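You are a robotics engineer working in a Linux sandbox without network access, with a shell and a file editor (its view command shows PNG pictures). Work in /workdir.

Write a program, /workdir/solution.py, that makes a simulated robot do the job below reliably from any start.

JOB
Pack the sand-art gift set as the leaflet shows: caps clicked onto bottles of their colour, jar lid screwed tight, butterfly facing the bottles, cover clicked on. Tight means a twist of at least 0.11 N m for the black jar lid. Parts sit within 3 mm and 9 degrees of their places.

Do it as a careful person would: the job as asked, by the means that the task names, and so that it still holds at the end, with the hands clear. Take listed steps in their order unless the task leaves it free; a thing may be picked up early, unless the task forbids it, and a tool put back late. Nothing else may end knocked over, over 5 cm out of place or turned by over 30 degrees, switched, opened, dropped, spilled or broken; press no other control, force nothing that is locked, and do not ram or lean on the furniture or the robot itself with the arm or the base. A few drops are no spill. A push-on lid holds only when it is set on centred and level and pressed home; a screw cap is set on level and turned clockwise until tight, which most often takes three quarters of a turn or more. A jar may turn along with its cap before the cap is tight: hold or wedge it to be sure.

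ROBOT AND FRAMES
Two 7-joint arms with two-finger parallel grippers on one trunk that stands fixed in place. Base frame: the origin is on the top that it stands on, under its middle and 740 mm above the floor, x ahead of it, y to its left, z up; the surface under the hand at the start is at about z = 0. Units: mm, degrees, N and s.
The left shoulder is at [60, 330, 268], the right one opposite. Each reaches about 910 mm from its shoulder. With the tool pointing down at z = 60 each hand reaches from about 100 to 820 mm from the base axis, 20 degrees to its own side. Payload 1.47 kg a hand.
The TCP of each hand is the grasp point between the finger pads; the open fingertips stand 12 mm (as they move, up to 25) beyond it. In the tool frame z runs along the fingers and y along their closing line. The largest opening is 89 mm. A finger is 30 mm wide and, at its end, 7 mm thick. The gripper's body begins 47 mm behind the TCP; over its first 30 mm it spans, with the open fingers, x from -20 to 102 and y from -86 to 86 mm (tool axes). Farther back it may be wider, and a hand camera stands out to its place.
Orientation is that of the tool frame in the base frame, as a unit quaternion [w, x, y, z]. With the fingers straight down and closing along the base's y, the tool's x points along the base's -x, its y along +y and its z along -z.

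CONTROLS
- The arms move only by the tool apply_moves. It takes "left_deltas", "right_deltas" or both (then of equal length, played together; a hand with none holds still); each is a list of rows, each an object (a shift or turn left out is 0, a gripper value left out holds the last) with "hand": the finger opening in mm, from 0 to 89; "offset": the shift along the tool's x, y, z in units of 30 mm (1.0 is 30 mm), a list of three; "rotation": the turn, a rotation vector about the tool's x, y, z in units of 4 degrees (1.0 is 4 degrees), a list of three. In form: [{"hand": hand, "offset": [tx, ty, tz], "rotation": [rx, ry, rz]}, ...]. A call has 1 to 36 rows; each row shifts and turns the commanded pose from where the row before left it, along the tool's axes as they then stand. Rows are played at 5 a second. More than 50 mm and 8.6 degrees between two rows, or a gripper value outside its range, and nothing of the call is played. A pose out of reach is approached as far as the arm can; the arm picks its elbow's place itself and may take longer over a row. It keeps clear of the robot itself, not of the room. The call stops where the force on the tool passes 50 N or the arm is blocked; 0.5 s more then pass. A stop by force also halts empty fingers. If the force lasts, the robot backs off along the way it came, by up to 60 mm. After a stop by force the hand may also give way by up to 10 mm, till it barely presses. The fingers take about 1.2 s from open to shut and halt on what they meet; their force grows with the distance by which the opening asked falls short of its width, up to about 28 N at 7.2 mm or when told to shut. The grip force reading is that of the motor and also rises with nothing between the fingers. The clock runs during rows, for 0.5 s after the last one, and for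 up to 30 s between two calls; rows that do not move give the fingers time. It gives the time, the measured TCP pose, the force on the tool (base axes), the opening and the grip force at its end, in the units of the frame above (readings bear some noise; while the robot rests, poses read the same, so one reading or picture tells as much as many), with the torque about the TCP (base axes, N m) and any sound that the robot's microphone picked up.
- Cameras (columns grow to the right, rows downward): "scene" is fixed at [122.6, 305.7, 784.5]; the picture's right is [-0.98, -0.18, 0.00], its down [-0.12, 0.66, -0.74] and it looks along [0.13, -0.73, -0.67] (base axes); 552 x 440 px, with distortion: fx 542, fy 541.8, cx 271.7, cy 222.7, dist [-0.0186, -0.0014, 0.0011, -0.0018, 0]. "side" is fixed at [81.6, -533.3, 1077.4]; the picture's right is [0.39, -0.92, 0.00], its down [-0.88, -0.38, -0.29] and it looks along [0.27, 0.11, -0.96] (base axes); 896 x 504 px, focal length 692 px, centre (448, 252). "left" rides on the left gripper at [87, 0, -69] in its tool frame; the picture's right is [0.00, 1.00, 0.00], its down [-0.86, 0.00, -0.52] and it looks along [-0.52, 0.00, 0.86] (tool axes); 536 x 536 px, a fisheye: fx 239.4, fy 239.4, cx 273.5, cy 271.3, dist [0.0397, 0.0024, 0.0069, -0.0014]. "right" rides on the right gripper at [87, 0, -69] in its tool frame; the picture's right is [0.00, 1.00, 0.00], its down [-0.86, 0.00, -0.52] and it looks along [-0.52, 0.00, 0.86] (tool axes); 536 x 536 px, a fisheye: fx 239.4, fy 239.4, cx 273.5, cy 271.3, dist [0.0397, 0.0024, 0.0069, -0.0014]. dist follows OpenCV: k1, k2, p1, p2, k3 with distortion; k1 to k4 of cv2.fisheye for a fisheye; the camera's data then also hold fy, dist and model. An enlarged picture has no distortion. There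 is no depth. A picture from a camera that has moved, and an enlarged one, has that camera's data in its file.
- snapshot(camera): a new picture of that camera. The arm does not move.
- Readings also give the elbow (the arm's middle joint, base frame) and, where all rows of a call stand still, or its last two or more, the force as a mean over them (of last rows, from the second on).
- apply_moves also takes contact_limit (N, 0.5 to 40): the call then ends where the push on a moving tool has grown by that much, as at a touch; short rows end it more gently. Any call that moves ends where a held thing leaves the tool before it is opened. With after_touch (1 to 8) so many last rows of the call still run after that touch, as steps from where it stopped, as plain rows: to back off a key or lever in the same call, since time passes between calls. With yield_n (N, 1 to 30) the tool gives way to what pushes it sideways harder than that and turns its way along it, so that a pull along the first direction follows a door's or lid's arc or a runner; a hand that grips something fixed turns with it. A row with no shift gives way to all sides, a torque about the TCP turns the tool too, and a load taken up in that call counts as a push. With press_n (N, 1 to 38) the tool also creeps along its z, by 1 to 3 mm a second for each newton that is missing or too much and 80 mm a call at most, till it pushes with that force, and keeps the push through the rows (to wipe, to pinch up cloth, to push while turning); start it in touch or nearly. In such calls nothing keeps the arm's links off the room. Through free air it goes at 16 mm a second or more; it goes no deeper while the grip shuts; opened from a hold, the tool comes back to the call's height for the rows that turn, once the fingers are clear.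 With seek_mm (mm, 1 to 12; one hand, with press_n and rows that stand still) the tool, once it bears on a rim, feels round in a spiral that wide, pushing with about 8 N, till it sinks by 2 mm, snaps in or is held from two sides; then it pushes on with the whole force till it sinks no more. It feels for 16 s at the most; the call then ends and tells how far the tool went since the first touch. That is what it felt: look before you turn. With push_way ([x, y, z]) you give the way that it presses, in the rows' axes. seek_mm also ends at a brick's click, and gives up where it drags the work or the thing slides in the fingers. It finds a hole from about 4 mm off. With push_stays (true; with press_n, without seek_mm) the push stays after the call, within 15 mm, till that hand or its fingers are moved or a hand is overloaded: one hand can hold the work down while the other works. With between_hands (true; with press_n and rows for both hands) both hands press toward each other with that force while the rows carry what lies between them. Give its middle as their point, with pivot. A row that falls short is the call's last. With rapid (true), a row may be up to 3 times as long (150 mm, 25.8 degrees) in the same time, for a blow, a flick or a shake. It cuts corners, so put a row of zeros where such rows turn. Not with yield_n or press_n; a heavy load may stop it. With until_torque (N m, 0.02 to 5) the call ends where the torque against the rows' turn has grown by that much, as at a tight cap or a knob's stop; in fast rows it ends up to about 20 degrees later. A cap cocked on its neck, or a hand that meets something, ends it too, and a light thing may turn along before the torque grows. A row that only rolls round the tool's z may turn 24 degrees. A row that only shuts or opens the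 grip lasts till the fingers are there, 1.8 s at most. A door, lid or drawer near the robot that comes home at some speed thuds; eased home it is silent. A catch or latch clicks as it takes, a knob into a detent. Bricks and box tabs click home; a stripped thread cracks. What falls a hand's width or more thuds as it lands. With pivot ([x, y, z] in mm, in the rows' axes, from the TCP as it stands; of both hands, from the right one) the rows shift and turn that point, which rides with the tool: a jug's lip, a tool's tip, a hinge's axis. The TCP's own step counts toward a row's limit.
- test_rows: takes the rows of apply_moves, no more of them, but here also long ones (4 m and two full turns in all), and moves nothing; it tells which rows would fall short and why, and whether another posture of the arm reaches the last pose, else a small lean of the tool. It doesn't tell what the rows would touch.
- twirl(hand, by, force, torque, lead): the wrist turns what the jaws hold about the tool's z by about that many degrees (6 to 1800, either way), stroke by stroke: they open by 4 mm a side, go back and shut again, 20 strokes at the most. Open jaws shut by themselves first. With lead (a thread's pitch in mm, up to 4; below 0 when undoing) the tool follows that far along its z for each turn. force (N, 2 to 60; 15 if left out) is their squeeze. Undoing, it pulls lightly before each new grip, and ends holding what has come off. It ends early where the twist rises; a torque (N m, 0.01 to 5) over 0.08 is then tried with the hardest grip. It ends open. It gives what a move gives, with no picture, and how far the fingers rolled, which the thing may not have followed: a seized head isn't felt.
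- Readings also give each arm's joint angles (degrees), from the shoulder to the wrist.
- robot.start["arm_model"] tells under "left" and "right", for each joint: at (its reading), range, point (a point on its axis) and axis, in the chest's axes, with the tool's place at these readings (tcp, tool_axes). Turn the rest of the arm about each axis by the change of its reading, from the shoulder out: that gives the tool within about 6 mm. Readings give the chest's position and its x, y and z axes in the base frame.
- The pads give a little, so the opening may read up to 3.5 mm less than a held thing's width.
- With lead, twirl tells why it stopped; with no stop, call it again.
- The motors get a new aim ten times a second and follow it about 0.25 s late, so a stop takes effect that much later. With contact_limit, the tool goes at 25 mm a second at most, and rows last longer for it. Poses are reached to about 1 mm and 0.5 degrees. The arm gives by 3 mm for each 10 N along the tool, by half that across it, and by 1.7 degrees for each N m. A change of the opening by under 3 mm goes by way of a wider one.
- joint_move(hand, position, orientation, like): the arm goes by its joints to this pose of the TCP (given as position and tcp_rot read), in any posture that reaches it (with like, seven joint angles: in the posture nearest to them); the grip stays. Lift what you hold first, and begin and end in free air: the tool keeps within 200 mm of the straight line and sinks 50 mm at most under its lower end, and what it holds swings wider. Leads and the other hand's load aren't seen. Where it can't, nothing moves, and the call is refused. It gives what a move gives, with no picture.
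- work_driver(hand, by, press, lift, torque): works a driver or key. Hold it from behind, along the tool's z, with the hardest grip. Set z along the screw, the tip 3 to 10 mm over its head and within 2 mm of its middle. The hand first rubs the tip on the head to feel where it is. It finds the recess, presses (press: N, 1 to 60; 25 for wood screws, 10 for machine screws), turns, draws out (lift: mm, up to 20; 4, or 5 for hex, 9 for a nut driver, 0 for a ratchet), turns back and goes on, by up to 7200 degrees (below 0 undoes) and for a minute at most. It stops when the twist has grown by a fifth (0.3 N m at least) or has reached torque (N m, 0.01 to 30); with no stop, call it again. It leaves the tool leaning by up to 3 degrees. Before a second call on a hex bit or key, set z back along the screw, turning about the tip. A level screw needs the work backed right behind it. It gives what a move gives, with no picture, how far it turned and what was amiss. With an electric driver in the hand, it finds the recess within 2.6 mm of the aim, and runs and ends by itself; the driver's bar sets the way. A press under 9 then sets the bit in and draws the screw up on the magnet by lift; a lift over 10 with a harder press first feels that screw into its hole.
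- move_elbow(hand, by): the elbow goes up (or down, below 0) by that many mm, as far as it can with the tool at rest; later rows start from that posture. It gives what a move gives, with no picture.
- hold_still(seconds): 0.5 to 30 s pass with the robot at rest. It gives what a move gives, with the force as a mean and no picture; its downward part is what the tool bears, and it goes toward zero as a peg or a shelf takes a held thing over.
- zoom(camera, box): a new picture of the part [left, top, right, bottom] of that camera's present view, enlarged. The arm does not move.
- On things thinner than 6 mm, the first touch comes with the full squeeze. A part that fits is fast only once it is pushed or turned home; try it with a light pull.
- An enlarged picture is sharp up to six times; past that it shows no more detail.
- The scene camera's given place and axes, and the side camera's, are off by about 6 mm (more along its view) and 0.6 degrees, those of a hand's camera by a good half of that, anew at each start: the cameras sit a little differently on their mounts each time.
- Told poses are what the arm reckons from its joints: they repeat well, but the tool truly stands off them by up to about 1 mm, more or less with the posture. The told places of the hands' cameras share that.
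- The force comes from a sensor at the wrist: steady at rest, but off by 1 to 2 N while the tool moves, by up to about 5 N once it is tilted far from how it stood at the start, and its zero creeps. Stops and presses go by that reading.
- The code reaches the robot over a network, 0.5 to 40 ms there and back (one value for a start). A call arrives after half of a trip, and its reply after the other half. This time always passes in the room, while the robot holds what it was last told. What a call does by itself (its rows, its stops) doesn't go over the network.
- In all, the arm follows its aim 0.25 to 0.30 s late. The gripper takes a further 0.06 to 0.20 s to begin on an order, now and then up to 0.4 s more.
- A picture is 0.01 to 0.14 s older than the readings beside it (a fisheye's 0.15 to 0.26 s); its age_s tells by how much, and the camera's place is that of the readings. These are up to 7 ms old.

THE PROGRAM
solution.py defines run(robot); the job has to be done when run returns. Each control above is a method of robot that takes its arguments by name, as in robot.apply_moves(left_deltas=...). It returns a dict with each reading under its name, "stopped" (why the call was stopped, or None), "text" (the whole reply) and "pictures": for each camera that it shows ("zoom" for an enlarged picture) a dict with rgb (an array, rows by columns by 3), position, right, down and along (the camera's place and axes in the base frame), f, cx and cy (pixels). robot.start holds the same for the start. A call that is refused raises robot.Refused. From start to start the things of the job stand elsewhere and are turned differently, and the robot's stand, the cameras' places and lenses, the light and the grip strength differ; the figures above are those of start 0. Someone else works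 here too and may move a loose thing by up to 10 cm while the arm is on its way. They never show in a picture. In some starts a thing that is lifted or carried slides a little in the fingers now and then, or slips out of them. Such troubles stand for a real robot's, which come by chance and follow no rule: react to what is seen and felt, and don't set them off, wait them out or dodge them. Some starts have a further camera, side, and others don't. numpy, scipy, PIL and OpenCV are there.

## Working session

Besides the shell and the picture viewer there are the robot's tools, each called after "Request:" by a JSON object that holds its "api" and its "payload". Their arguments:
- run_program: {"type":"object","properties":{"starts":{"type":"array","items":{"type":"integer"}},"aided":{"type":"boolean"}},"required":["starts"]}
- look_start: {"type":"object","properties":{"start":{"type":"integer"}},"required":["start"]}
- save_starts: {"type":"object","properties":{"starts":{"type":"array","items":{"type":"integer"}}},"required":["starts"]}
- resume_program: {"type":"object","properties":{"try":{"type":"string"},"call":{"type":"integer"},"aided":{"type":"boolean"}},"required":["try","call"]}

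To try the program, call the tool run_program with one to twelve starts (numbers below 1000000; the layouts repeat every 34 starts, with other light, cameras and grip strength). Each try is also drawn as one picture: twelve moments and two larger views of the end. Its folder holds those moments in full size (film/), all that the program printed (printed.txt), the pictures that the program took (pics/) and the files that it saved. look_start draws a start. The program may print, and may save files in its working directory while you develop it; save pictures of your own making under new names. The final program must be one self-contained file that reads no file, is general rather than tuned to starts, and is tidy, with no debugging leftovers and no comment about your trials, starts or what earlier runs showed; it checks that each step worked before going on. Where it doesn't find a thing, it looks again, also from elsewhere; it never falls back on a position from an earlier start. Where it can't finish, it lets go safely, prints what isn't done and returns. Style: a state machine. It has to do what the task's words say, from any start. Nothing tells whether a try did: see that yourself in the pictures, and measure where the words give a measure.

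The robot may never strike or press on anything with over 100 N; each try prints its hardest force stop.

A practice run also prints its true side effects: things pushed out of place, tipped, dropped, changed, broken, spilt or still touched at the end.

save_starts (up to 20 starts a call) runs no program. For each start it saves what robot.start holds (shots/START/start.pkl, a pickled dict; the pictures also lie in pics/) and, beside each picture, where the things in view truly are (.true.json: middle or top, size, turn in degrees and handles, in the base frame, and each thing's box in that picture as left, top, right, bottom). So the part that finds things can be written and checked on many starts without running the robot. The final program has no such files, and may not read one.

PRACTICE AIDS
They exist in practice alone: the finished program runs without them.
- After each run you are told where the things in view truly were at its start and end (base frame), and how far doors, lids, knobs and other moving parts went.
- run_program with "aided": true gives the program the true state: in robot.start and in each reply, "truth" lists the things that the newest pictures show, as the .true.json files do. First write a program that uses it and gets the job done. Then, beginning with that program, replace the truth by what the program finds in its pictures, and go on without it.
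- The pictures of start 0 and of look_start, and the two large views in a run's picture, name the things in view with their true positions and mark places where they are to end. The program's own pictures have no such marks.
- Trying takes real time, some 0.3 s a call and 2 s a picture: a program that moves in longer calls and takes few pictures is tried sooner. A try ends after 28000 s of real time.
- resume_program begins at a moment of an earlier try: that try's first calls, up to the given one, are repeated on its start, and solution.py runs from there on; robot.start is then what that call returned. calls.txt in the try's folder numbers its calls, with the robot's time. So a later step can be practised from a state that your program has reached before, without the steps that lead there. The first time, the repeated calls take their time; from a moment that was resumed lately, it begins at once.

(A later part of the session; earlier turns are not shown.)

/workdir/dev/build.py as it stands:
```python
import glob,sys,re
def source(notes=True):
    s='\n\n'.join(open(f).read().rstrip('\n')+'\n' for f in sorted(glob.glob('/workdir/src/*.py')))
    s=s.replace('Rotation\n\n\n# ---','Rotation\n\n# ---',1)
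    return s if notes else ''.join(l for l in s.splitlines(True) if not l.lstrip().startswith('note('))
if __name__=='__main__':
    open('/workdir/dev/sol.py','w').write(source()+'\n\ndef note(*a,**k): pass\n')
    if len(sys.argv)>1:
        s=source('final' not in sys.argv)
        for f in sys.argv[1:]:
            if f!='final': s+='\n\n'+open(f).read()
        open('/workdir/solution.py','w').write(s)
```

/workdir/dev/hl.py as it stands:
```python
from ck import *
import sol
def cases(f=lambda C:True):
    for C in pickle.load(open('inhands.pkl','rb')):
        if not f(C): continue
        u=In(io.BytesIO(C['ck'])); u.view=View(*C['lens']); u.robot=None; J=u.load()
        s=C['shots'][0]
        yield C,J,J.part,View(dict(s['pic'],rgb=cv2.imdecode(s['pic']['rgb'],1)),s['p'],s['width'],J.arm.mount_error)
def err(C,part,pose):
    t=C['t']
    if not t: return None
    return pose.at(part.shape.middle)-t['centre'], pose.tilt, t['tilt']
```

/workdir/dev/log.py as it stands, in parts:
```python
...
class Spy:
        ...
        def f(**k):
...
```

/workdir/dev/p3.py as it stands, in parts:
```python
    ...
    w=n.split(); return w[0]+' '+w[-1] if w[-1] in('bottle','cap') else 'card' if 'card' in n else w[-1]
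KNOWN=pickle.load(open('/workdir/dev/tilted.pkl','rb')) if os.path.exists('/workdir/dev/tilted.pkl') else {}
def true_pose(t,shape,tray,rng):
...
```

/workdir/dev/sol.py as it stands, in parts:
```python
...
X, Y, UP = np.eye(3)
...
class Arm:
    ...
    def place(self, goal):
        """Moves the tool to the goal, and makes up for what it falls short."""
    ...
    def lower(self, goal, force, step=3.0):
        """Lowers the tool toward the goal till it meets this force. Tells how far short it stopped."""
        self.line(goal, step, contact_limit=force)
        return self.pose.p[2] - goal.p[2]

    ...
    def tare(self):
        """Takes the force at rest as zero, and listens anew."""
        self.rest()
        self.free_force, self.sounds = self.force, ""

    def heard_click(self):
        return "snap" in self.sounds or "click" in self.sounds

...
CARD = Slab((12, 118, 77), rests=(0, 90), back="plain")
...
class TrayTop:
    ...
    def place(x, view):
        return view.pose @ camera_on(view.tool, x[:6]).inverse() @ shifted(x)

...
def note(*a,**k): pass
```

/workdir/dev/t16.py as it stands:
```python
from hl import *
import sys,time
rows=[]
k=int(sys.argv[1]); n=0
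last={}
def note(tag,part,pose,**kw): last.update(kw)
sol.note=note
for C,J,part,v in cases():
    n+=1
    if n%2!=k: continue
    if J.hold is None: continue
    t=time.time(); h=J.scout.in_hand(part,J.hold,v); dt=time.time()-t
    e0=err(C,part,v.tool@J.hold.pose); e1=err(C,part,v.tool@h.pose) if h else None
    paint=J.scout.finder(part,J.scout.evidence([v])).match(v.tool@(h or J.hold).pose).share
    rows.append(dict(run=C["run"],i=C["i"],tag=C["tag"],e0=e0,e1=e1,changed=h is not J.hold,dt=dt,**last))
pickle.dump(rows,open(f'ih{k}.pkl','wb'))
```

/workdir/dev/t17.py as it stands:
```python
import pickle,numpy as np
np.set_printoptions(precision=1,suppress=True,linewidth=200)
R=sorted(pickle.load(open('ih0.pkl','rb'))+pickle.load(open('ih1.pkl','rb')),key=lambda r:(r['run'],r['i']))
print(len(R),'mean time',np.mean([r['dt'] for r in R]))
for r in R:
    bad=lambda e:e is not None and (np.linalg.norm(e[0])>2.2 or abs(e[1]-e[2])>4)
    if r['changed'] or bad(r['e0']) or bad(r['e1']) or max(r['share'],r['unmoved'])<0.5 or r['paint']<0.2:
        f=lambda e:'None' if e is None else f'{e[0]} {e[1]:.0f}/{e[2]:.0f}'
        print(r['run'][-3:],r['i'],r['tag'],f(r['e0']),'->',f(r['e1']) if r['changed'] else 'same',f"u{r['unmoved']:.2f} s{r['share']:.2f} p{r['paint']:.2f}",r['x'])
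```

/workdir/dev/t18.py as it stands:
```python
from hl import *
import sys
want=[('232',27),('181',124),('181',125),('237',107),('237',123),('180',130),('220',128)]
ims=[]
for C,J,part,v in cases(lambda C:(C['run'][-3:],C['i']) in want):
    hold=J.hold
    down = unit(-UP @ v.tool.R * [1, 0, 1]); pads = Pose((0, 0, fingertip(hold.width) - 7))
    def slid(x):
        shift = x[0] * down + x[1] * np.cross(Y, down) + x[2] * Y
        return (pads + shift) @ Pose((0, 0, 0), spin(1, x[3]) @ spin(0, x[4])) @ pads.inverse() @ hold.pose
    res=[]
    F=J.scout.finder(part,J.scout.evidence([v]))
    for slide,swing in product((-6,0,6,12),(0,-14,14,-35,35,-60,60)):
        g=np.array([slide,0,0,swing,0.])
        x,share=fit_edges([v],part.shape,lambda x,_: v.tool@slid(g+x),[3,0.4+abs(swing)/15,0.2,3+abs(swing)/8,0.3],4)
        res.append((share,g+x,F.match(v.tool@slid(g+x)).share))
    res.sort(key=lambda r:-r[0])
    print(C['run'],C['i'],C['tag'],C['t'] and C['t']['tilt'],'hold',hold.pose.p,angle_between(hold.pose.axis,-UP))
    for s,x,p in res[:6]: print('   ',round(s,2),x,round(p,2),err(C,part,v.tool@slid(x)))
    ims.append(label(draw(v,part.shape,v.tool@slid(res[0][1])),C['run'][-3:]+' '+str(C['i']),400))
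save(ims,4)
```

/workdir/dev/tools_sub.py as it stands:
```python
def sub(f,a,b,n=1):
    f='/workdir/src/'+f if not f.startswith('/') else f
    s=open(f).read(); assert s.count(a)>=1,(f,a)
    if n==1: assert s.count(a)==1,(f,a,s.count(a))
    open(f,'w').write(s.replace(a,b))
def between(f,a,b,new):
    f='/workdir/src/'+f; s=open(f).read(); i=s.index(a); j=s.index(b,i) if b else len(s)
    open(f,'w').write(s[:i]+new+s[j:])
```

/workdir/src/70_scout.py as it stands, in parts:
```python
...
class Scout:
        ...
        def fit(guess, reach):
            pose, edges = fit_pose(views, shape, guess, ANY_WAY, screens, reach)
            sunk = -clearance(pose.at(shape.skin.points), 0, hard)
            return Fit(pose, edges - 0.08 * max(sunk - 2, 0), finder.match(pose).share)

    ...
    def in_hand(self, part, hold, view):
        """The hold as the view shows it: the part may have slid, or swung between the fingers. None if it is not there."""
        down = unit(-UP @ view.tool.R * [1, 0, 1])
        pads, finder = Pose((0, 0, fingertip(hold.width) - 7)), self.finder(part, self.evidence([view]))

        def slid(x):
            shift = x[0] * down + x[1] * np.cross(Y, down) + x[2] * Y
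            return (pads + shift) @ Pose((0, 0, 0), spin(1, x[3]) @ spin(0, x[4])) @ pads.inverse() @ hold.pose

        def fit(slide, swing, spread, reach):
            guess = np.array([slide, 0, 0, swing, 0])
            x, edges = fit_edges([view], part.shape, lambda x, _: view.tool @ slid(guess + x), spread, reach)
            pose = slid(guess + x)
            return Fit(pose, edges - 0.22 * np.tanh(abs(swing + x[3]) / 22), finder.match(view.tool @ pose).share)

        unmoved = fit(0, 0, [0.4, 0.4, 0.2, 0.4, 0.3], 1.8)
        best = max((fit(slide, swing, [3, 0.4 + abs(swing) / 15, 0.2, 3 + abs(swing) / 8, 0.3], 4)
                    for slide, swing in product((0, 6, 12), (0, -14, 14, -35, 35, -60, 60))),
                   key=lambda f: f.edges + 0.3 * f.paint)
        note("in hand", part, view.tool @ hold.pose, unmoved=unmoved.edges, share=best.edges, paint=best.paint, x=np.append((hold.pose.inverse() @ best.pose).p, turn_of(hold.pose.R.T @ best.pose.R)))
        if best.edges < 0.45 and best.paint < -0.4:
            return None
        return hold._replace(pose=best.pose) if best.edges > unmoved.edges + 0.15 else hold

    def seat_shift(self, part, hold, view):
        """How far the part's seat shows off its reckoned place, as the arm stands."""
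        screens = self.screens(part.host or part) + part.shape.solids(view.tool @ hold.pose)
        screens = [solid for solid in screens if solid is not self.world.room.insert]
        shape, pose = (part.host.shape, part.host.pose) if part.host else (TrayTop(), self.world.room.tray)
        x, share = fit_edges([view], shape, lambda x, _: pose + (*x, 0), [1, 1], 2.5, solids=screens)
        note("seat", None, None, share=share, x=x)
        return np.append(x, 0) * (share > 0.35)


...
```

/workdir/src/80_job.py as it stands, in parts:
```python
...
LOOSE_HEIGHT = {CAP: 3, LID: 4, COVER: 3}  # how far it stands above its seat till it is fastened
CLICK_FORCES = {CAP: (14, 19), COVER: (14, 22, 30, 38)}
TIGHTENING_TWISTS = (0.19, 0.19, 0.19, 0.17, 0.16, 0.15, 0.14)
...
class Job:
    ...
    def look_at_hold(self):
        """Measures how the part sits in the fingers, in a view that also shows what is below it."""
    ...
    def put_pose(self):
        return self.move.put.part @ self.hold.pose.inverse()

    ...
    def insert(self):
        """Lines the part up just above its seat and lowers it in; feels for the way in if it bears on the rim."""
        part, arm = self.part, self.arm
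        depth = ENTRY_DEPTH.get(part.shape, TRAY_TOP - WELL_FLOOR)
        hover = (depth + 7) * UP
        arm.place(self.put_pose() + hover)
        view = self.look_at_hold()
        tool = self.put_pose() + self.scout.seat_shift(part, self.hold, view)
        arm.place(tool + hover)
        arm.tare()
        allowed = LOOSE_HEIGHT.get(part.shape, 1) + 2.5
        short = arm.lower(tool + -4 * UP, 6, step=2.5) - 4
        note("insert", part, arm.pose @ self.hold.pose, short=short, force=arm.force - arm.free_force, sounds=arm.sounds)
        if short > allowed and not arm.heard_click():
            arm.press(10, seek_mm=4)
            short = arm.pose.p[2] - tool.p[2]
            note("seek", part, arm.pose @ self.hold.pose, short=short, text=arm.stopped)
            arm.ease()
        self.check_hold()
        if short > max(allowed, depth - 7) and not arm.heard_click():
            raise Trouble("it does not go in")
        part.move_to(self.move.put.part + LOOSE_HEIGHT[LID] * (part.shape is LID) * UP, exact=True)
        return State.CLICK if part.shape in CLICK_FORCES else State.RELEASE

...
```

```bash
cd /workdir/dev; cat > /tmp/ed.py <<'EOF'
import sys; sys.path.insert(0,'/workdir/dev')
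from tools_sub import *
between('80_job.py','        hover = (depth + 7) * UP\n','        if short > allowed and not arm.heard_click():','''        allowed = LOOSE_HEIGHT.get(part.shape, 1) + 2.5
        hover, on_rim = (depth + 7) * UP, max(allowed, depth - 7)
        arm.place(self.put_pose() + hover)
        view = self.look_at_hold()
        tool = self.put_pose() + self.scout.seat_shift(part, self.hold, view)
        for nudge in NUDGES[:None if part.shape is CARD else 1] @ self.world.room.tray.R.T:
            arm.place(tool + nudge + hover)
            arm.tare()
            short = arm.lower(tool + nudge + -4 * UP, 6, step=2.5) - 4
            note("insert", part, arm.pose @ self.hold.pose, short=short, force=arm.force - arm.free_force, sounds=arm.sounds)
            if short < on_rim:
                break
''')
sub('80_job.py','        if short > max(allowed, depth - 7) and not arm.heard_click():','        if short > on_rim and not arm.heard_click():')
sub('80_job.py','CLICK_FORCES = {','NUDGES = np.array(list(product((0, 1, -1), (0, 1.5, -1.5), [0])))  # where the card is tried round its slot\nCLICK_FORCES = {')
sub('70_scout.py','(share > 0.35)','(share > 0.2)')
EOF
python3 /tmp/ed.py; sed -i "s/^want=.*/want=[('237',206),('237',208),('237',207),('237',200),('237',201),('234',140),('181',159),('222',145)]/" t18.py; python3 t18.py | cut -c1-170; grep -h "seat share" ../runs/03[67]*/log.txt | awk '{print substr($2,7)}' | sort | head -20 | tr '\n' ' '
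```

```text
036_start181 159 CARRY card 1 hold [ 0.    0.   75.92] 0.0
    0.93 [ 0.25 -2.84 -0.85  0.26 -0.38] 0.96 (array([ 0.53,  0.86, -1.47]), 0.4393951845421229, 1)
    0.89 [ 1.69 -2.98 -0.84  0.87 -0.39] 0.95 (array([ 0.52,  0.8 , -2.9 ]), 1.0199354884853458, 1)
    0.89 [-2.74 -1.82 -0.81 -0.47 -0.39] 0.96 (array([0.48, 0.1 , 1.53]), 0.408909858497859, 1)
    0.89 [-3.23 -1.74 -0.8  -0.59 -0.39] 0.96 (array([0.47, 0.06, 2.02]), 0.5061030494841214, 1)
    0.88 [-1.63 -1.96 -0.84 -2.12 -0.34] 0.96 (array([0.53, 0.8 , 0.43]), 1.9949892160293812, 1)
    0.88 [-0.18 -1.82 -0.83 -2.04 -0.35] 0.96 (array([ 0.52,  0.63, -1.02]), 1.9229628746713476, 1)
037_start222 145 CARRY card 0 hold [-9.31 -0.   77.71] 9.999999999999975
    0.99 [-0.12 -0.9   0.25 -3.71  0.1 ] 0.96 (array([ 1.3 , -4.45,  0.24]), 3.629765830730435, 0)
    0.98 [ -5.9   -2.13   0.29 -10.69   0.14] 0.96 (array([ 1.3 , -8.35,  6.21]), 10.60732753052914, 0)
    0.92 [-2.67  1.65  0.27 -7.47  0.13] 0.97 (array([ 1.32, -3.34,  2.85]), 7.387938548678601, 0)
    0.92 [-0.73  1.98  0.24 -5.49  0.11] 0.97 (array([ 1.3 , -2.24,  0.87]), 5.404813408469469, 0)
    0.92 [-4.47  1.39  0.29 -9.37  0.14] 0.97 (array([ 1.33, -4.33,  4.72]), 9.28519362415561, 0)
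    0.91 [-3.22  1.52  0.26 -8.61  0.13] 0.97 (array([ 1.3 , -3.91,  3.44]), 8.532032439734207, 0)
037_start234 140 CARRY card 0 hold [ 9.31  0.   77.71] 9.999999999999975
    0.95 [ 6.08 -1.04  0.21 -0.62  0.04] 0.96 (array([ 0.04, -0.52, -1.61]), 0.6373222868158465, 0)
    0.95 [ 5.17 -0.73  0.18 -0.98 -0.  ] 0.96 (array([ 0.02, -0.34, -0.69]), 0.9948992237610239, 0)
    0.94 [ 5.64 -0.85  0.19 -0.75  0.03] 0.96 (array([ 0.03, -0.38, -1.17]), 0.7626135711466103, 0)
    0.94 [ 4.8  -0.39  0.14 -0.95  0.02] 0.96 (array([-0.01,  0.01, -0.32]), 0.9682773358500367, 0)
    0.94 [ 4.56 -0.3   0.13 -1.03  0.01] 0.96 (array([-0.02,  0.07, -0.08]), 1.0415570555679683, 0)
    0.94 [ 5.34 -0.58  0.16 -0.78  0.03] 0.96 (array([-0.  , -0.12, -0.86]), 0.7947095067264126, 0)
037_start237 206 CARRY card 0 hold [-9.31 -0.   77.71] 9.999999999999975
    0.92 [-4.35  3.29 -0.01 -9.61 -0.03] 0.97 (array([-0.4 , -1.85,  4.01]), 9.576402305616918, 0)
    0.92 [ -4.71   3.41  -0.01 -10.02  -0.03] 0.97 (array([-0.4 , -1.88,  4.39]), 9.982784592311637, 0)
    0.92 [ -6.57   3.12  -0.02 -11.61  -0.03] 0.97 (array([-0.39, -2.78,  6.33]), 11.573598400587104, 0)
    0.92 [ -4.79   3.33  -0.01 -10.37  -0.03] 0.97 (array([-0.39, -2.1 ,  4.49]), 10.337966482750975, 0)
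    0.92 [-1.34  4.09 -0.01 -5.72 -0.02] 0.97 (array([-0.42,  0.45,  0.88]), 5.6858710873086045, 0)
    0.92 [-1.99  3.52 -0.01 -7.66 -0.03] 0.97 (array([-0.4 , -0.88,  1.58]), 7.62440932241419, 0)
037_start237 207 INSERT card 0 hold [-9.31 -0.   77.71] 9.999999999999975
    0.88 [-0.75 -1.16 -0.07 -4.72 -0.03] 0.97 (array([-0.56, -4.44,  0.28]), 4.698252523223082, 0)
    0.87 [-1.14  3.61 -0.06 -7.01 -0.03] 0.97 (array([-0.57, -0.55,  0.72]), 6.996079077216997, 0)
    0.87 [ -7.98  -2.38  -0.07 -13.27  -0.03] 0.96 (array([-0.52, -8.92,  7.85]), 13.251151451983615, 0)
    0.86 [ -6.42   2.88  -0.06 -12.58  -0.03] 0.97 (array([-0.55, -3.4 ,  6.23]), 12.56294815869681, 0)
    0.85 [ -4.04   3.02  -0.06 -10.5   -0.03] 0.97 (array([-0.56, -2.47,  3.74]), 10.483762616485807, 0)
    0.83 [-1.51  3.23 -0.06 -8.47 -0.03] 0.97 (array([-0.57, -1.49,  1.13]), 8.447966915257188, 0)
037_start237 208 CARRY card 0 hold [-9.31 -0.   77.71] 9.999999999999975
    0.85 [  3.04  -2.55  -0.03 -12.37  -0.02] 0.97 (array([3.68, 7.54, 8.17]), 12.574356614834693, 0)
    0.81 [  8.15  -2.86  -0.01 -10.48  -0.01] 0.97 (array([3.44, 7.19, 2.95]), 10.687434232774494, 0)
    0.79 [  3.76  -3.23  -0.02 -15.89  -0.02] 0.97 (array([4.67, 9.28, 7.71]), 16.096901723024466, 0)
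    0.78 [ -0.88  -2.71  -0.03 -16.81  -0.02] 0.97 (array([ 4.59,  9.11, 12.43]), 17.013395768465994, 0)
    0.77 [  6.17   2.39  -0.02 -13.46  -0.02] 0.97 (array([1.39, 3.63, 5.11]), 13.661354125642145, 0)
    0.75 [ -0.35  -3.09  -0.02 -21.16  -0.02] 0.97 (array([ 5.58, 10.84, 12.36]), 21.363719599091066, 0)
0.00 0.00 0.00 0.00 0.00 0.00 0.00 0.00 0.00 0.00 0.00 0.00 0.26 0.29 0.32 0.34 0.35 0.38 0.48 0.48 
```

View /workdir/view/a.png

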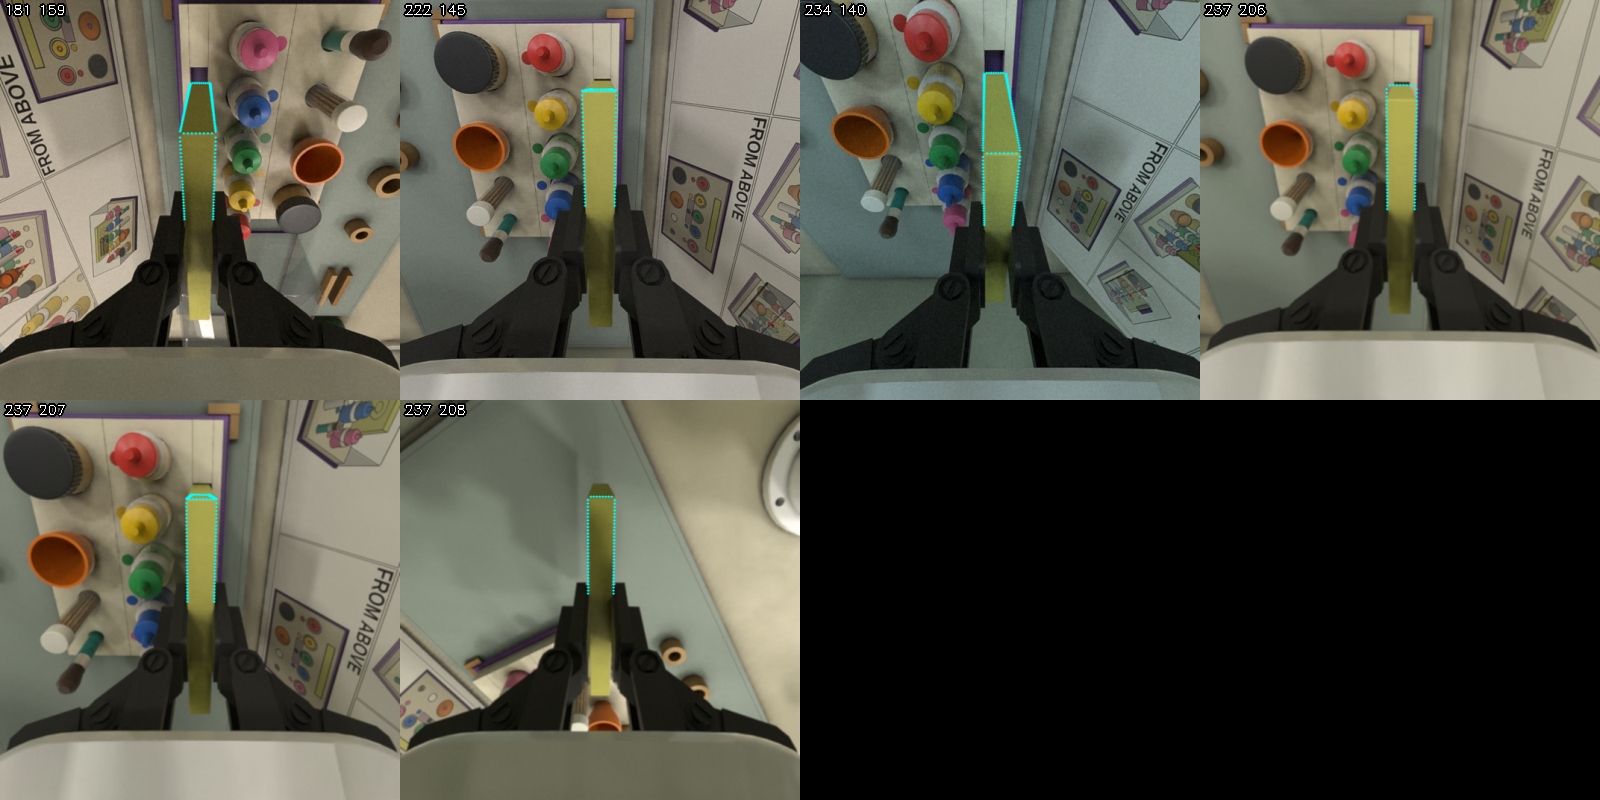

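```bash
cd /workdir/dev; cat > /tmp/ed.py <<'EOF'
import sys; sys.path.insert(0,'/workdir/dev')
from tools_sub import *
sub('70_scout.py','''        unmoved = fit(0, 0, [0.4, 0.4, 0.2, 0.4, 0.3], 1.8)
''','''        unmoved = fit(0, 0, [0.4, 0.4, 0.2, 0.4, 0.3], 1.8)
        swings = (0, -14, 14, -35, 35, -60, 60) if isinstance(part.shape, Turned) else (0,)
''')
sub('70_scout.py','''                    for slide, swing in product((0, 6, 12), (0, -14, 14, -35, 35, -60, 60))),
                   key=lambda f: f.edges + 0.3 * f.paint)''','''                    for slide, swing in product((0, 6, 12), swings)), key=lambda f: f.edges + 0.3 * f.paint)''')
EOF
python3 /tmp/ed.py; cd /workdir; python3 dev/build.py dev/log.py; cd dev; (python3 t16.py 0 & python3 t16.py 1; wait); python3 t17.py | grep -v 'same u0\.[6-9]'
```

```text
499 mean time 0.3393859810724048
179 32 CARRY green bottle [ 0.4 -0.2 11.2] 0/0 -> [ 0.4 -0.2  0.3] 0/0 u0.51 s0.94 p0.60 [  0.1   0.2 -11.    0.3  -0.1   0.1]
181 124 CARRY lid [-2.4 -0.9 -9.8] 0/31 -> [-4.5 -1.6 -3.5] 36/31 u0.29 s0.69 p0.84 [-1.3  0.1  7.5 -0.3 35.8  0. ]
181 125 INSERT lid [-1.9 -0.3 -9.5] 0/31 -> [-2.7 -0.5  0.1] 31/31 u0.43 s0.64 p0.85 [-2.3 -0.1 10.4 -0.8 30.6  0.1]
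213 72 INSERT green cap [-0.4 -1.3  2. ] 0/1 -> [-0.3  0.2  0. ] 0/1 u0.61 s0.83 p0.87 [-1.4  0.1 -2.   0.  -0.6  0. ]
220 128 CARRY brush [-0.4 -0.2 -3.1] 0/0 -> [-0.5 -0.3  0.4] 1/0 u0.66 s0.92 p0.86 [ 0.7 -0.2  3.5 -0.2 -0.9 -0. ]
221 74 CARRY blue bottle [0.1 1.8 3.3] 0/1 -> [ 0.6  1.6 -0.3] 1/1 u0.37 s0.84 p0.74 [ 0.2  0.7 -3.6  0.4 -0.4  0.1]
232 27 CARRY yellow bottle [1.9 3.6 8.3] 90/124 -> [ 1.9  3.7 12.9] 91/124 u0.46 s0.90 p0.73 [-5.1  0.1  0.1 -0.   0.9  0. ]
234 140 CARRY card [-0.2  0.8  4.5] 0/0 -> [-0.  -0.1 -0.9] 1/0 u0.78 s0.93 p0.96 [ 0.1 -1.4 -5.3 -0.8  0.  -0. ]
237 107 CARRY pink cap [ -1.4  -3.2 -45. ] 0/3 -> None u0.26 s0.27 p-0.88 [-0.1  0.   0.8 -0.   0.9  0. ]
237 108 INSERT pink cap [ -1.1  -3.  -45.6] 0/3 -> None u0.32 s0.44 p-0.82 [  2.5  -0.    0.2  -0.  -38.   -0. ]
237 208 CARRY card [ 0.   1.2 10.9] 0/0 -> [-0.   1.2 -1.1] 0/0 u0.49 s0.71 p0.97 [  0.    0.3 -12.    0.3  -0.1  -0. ]
```

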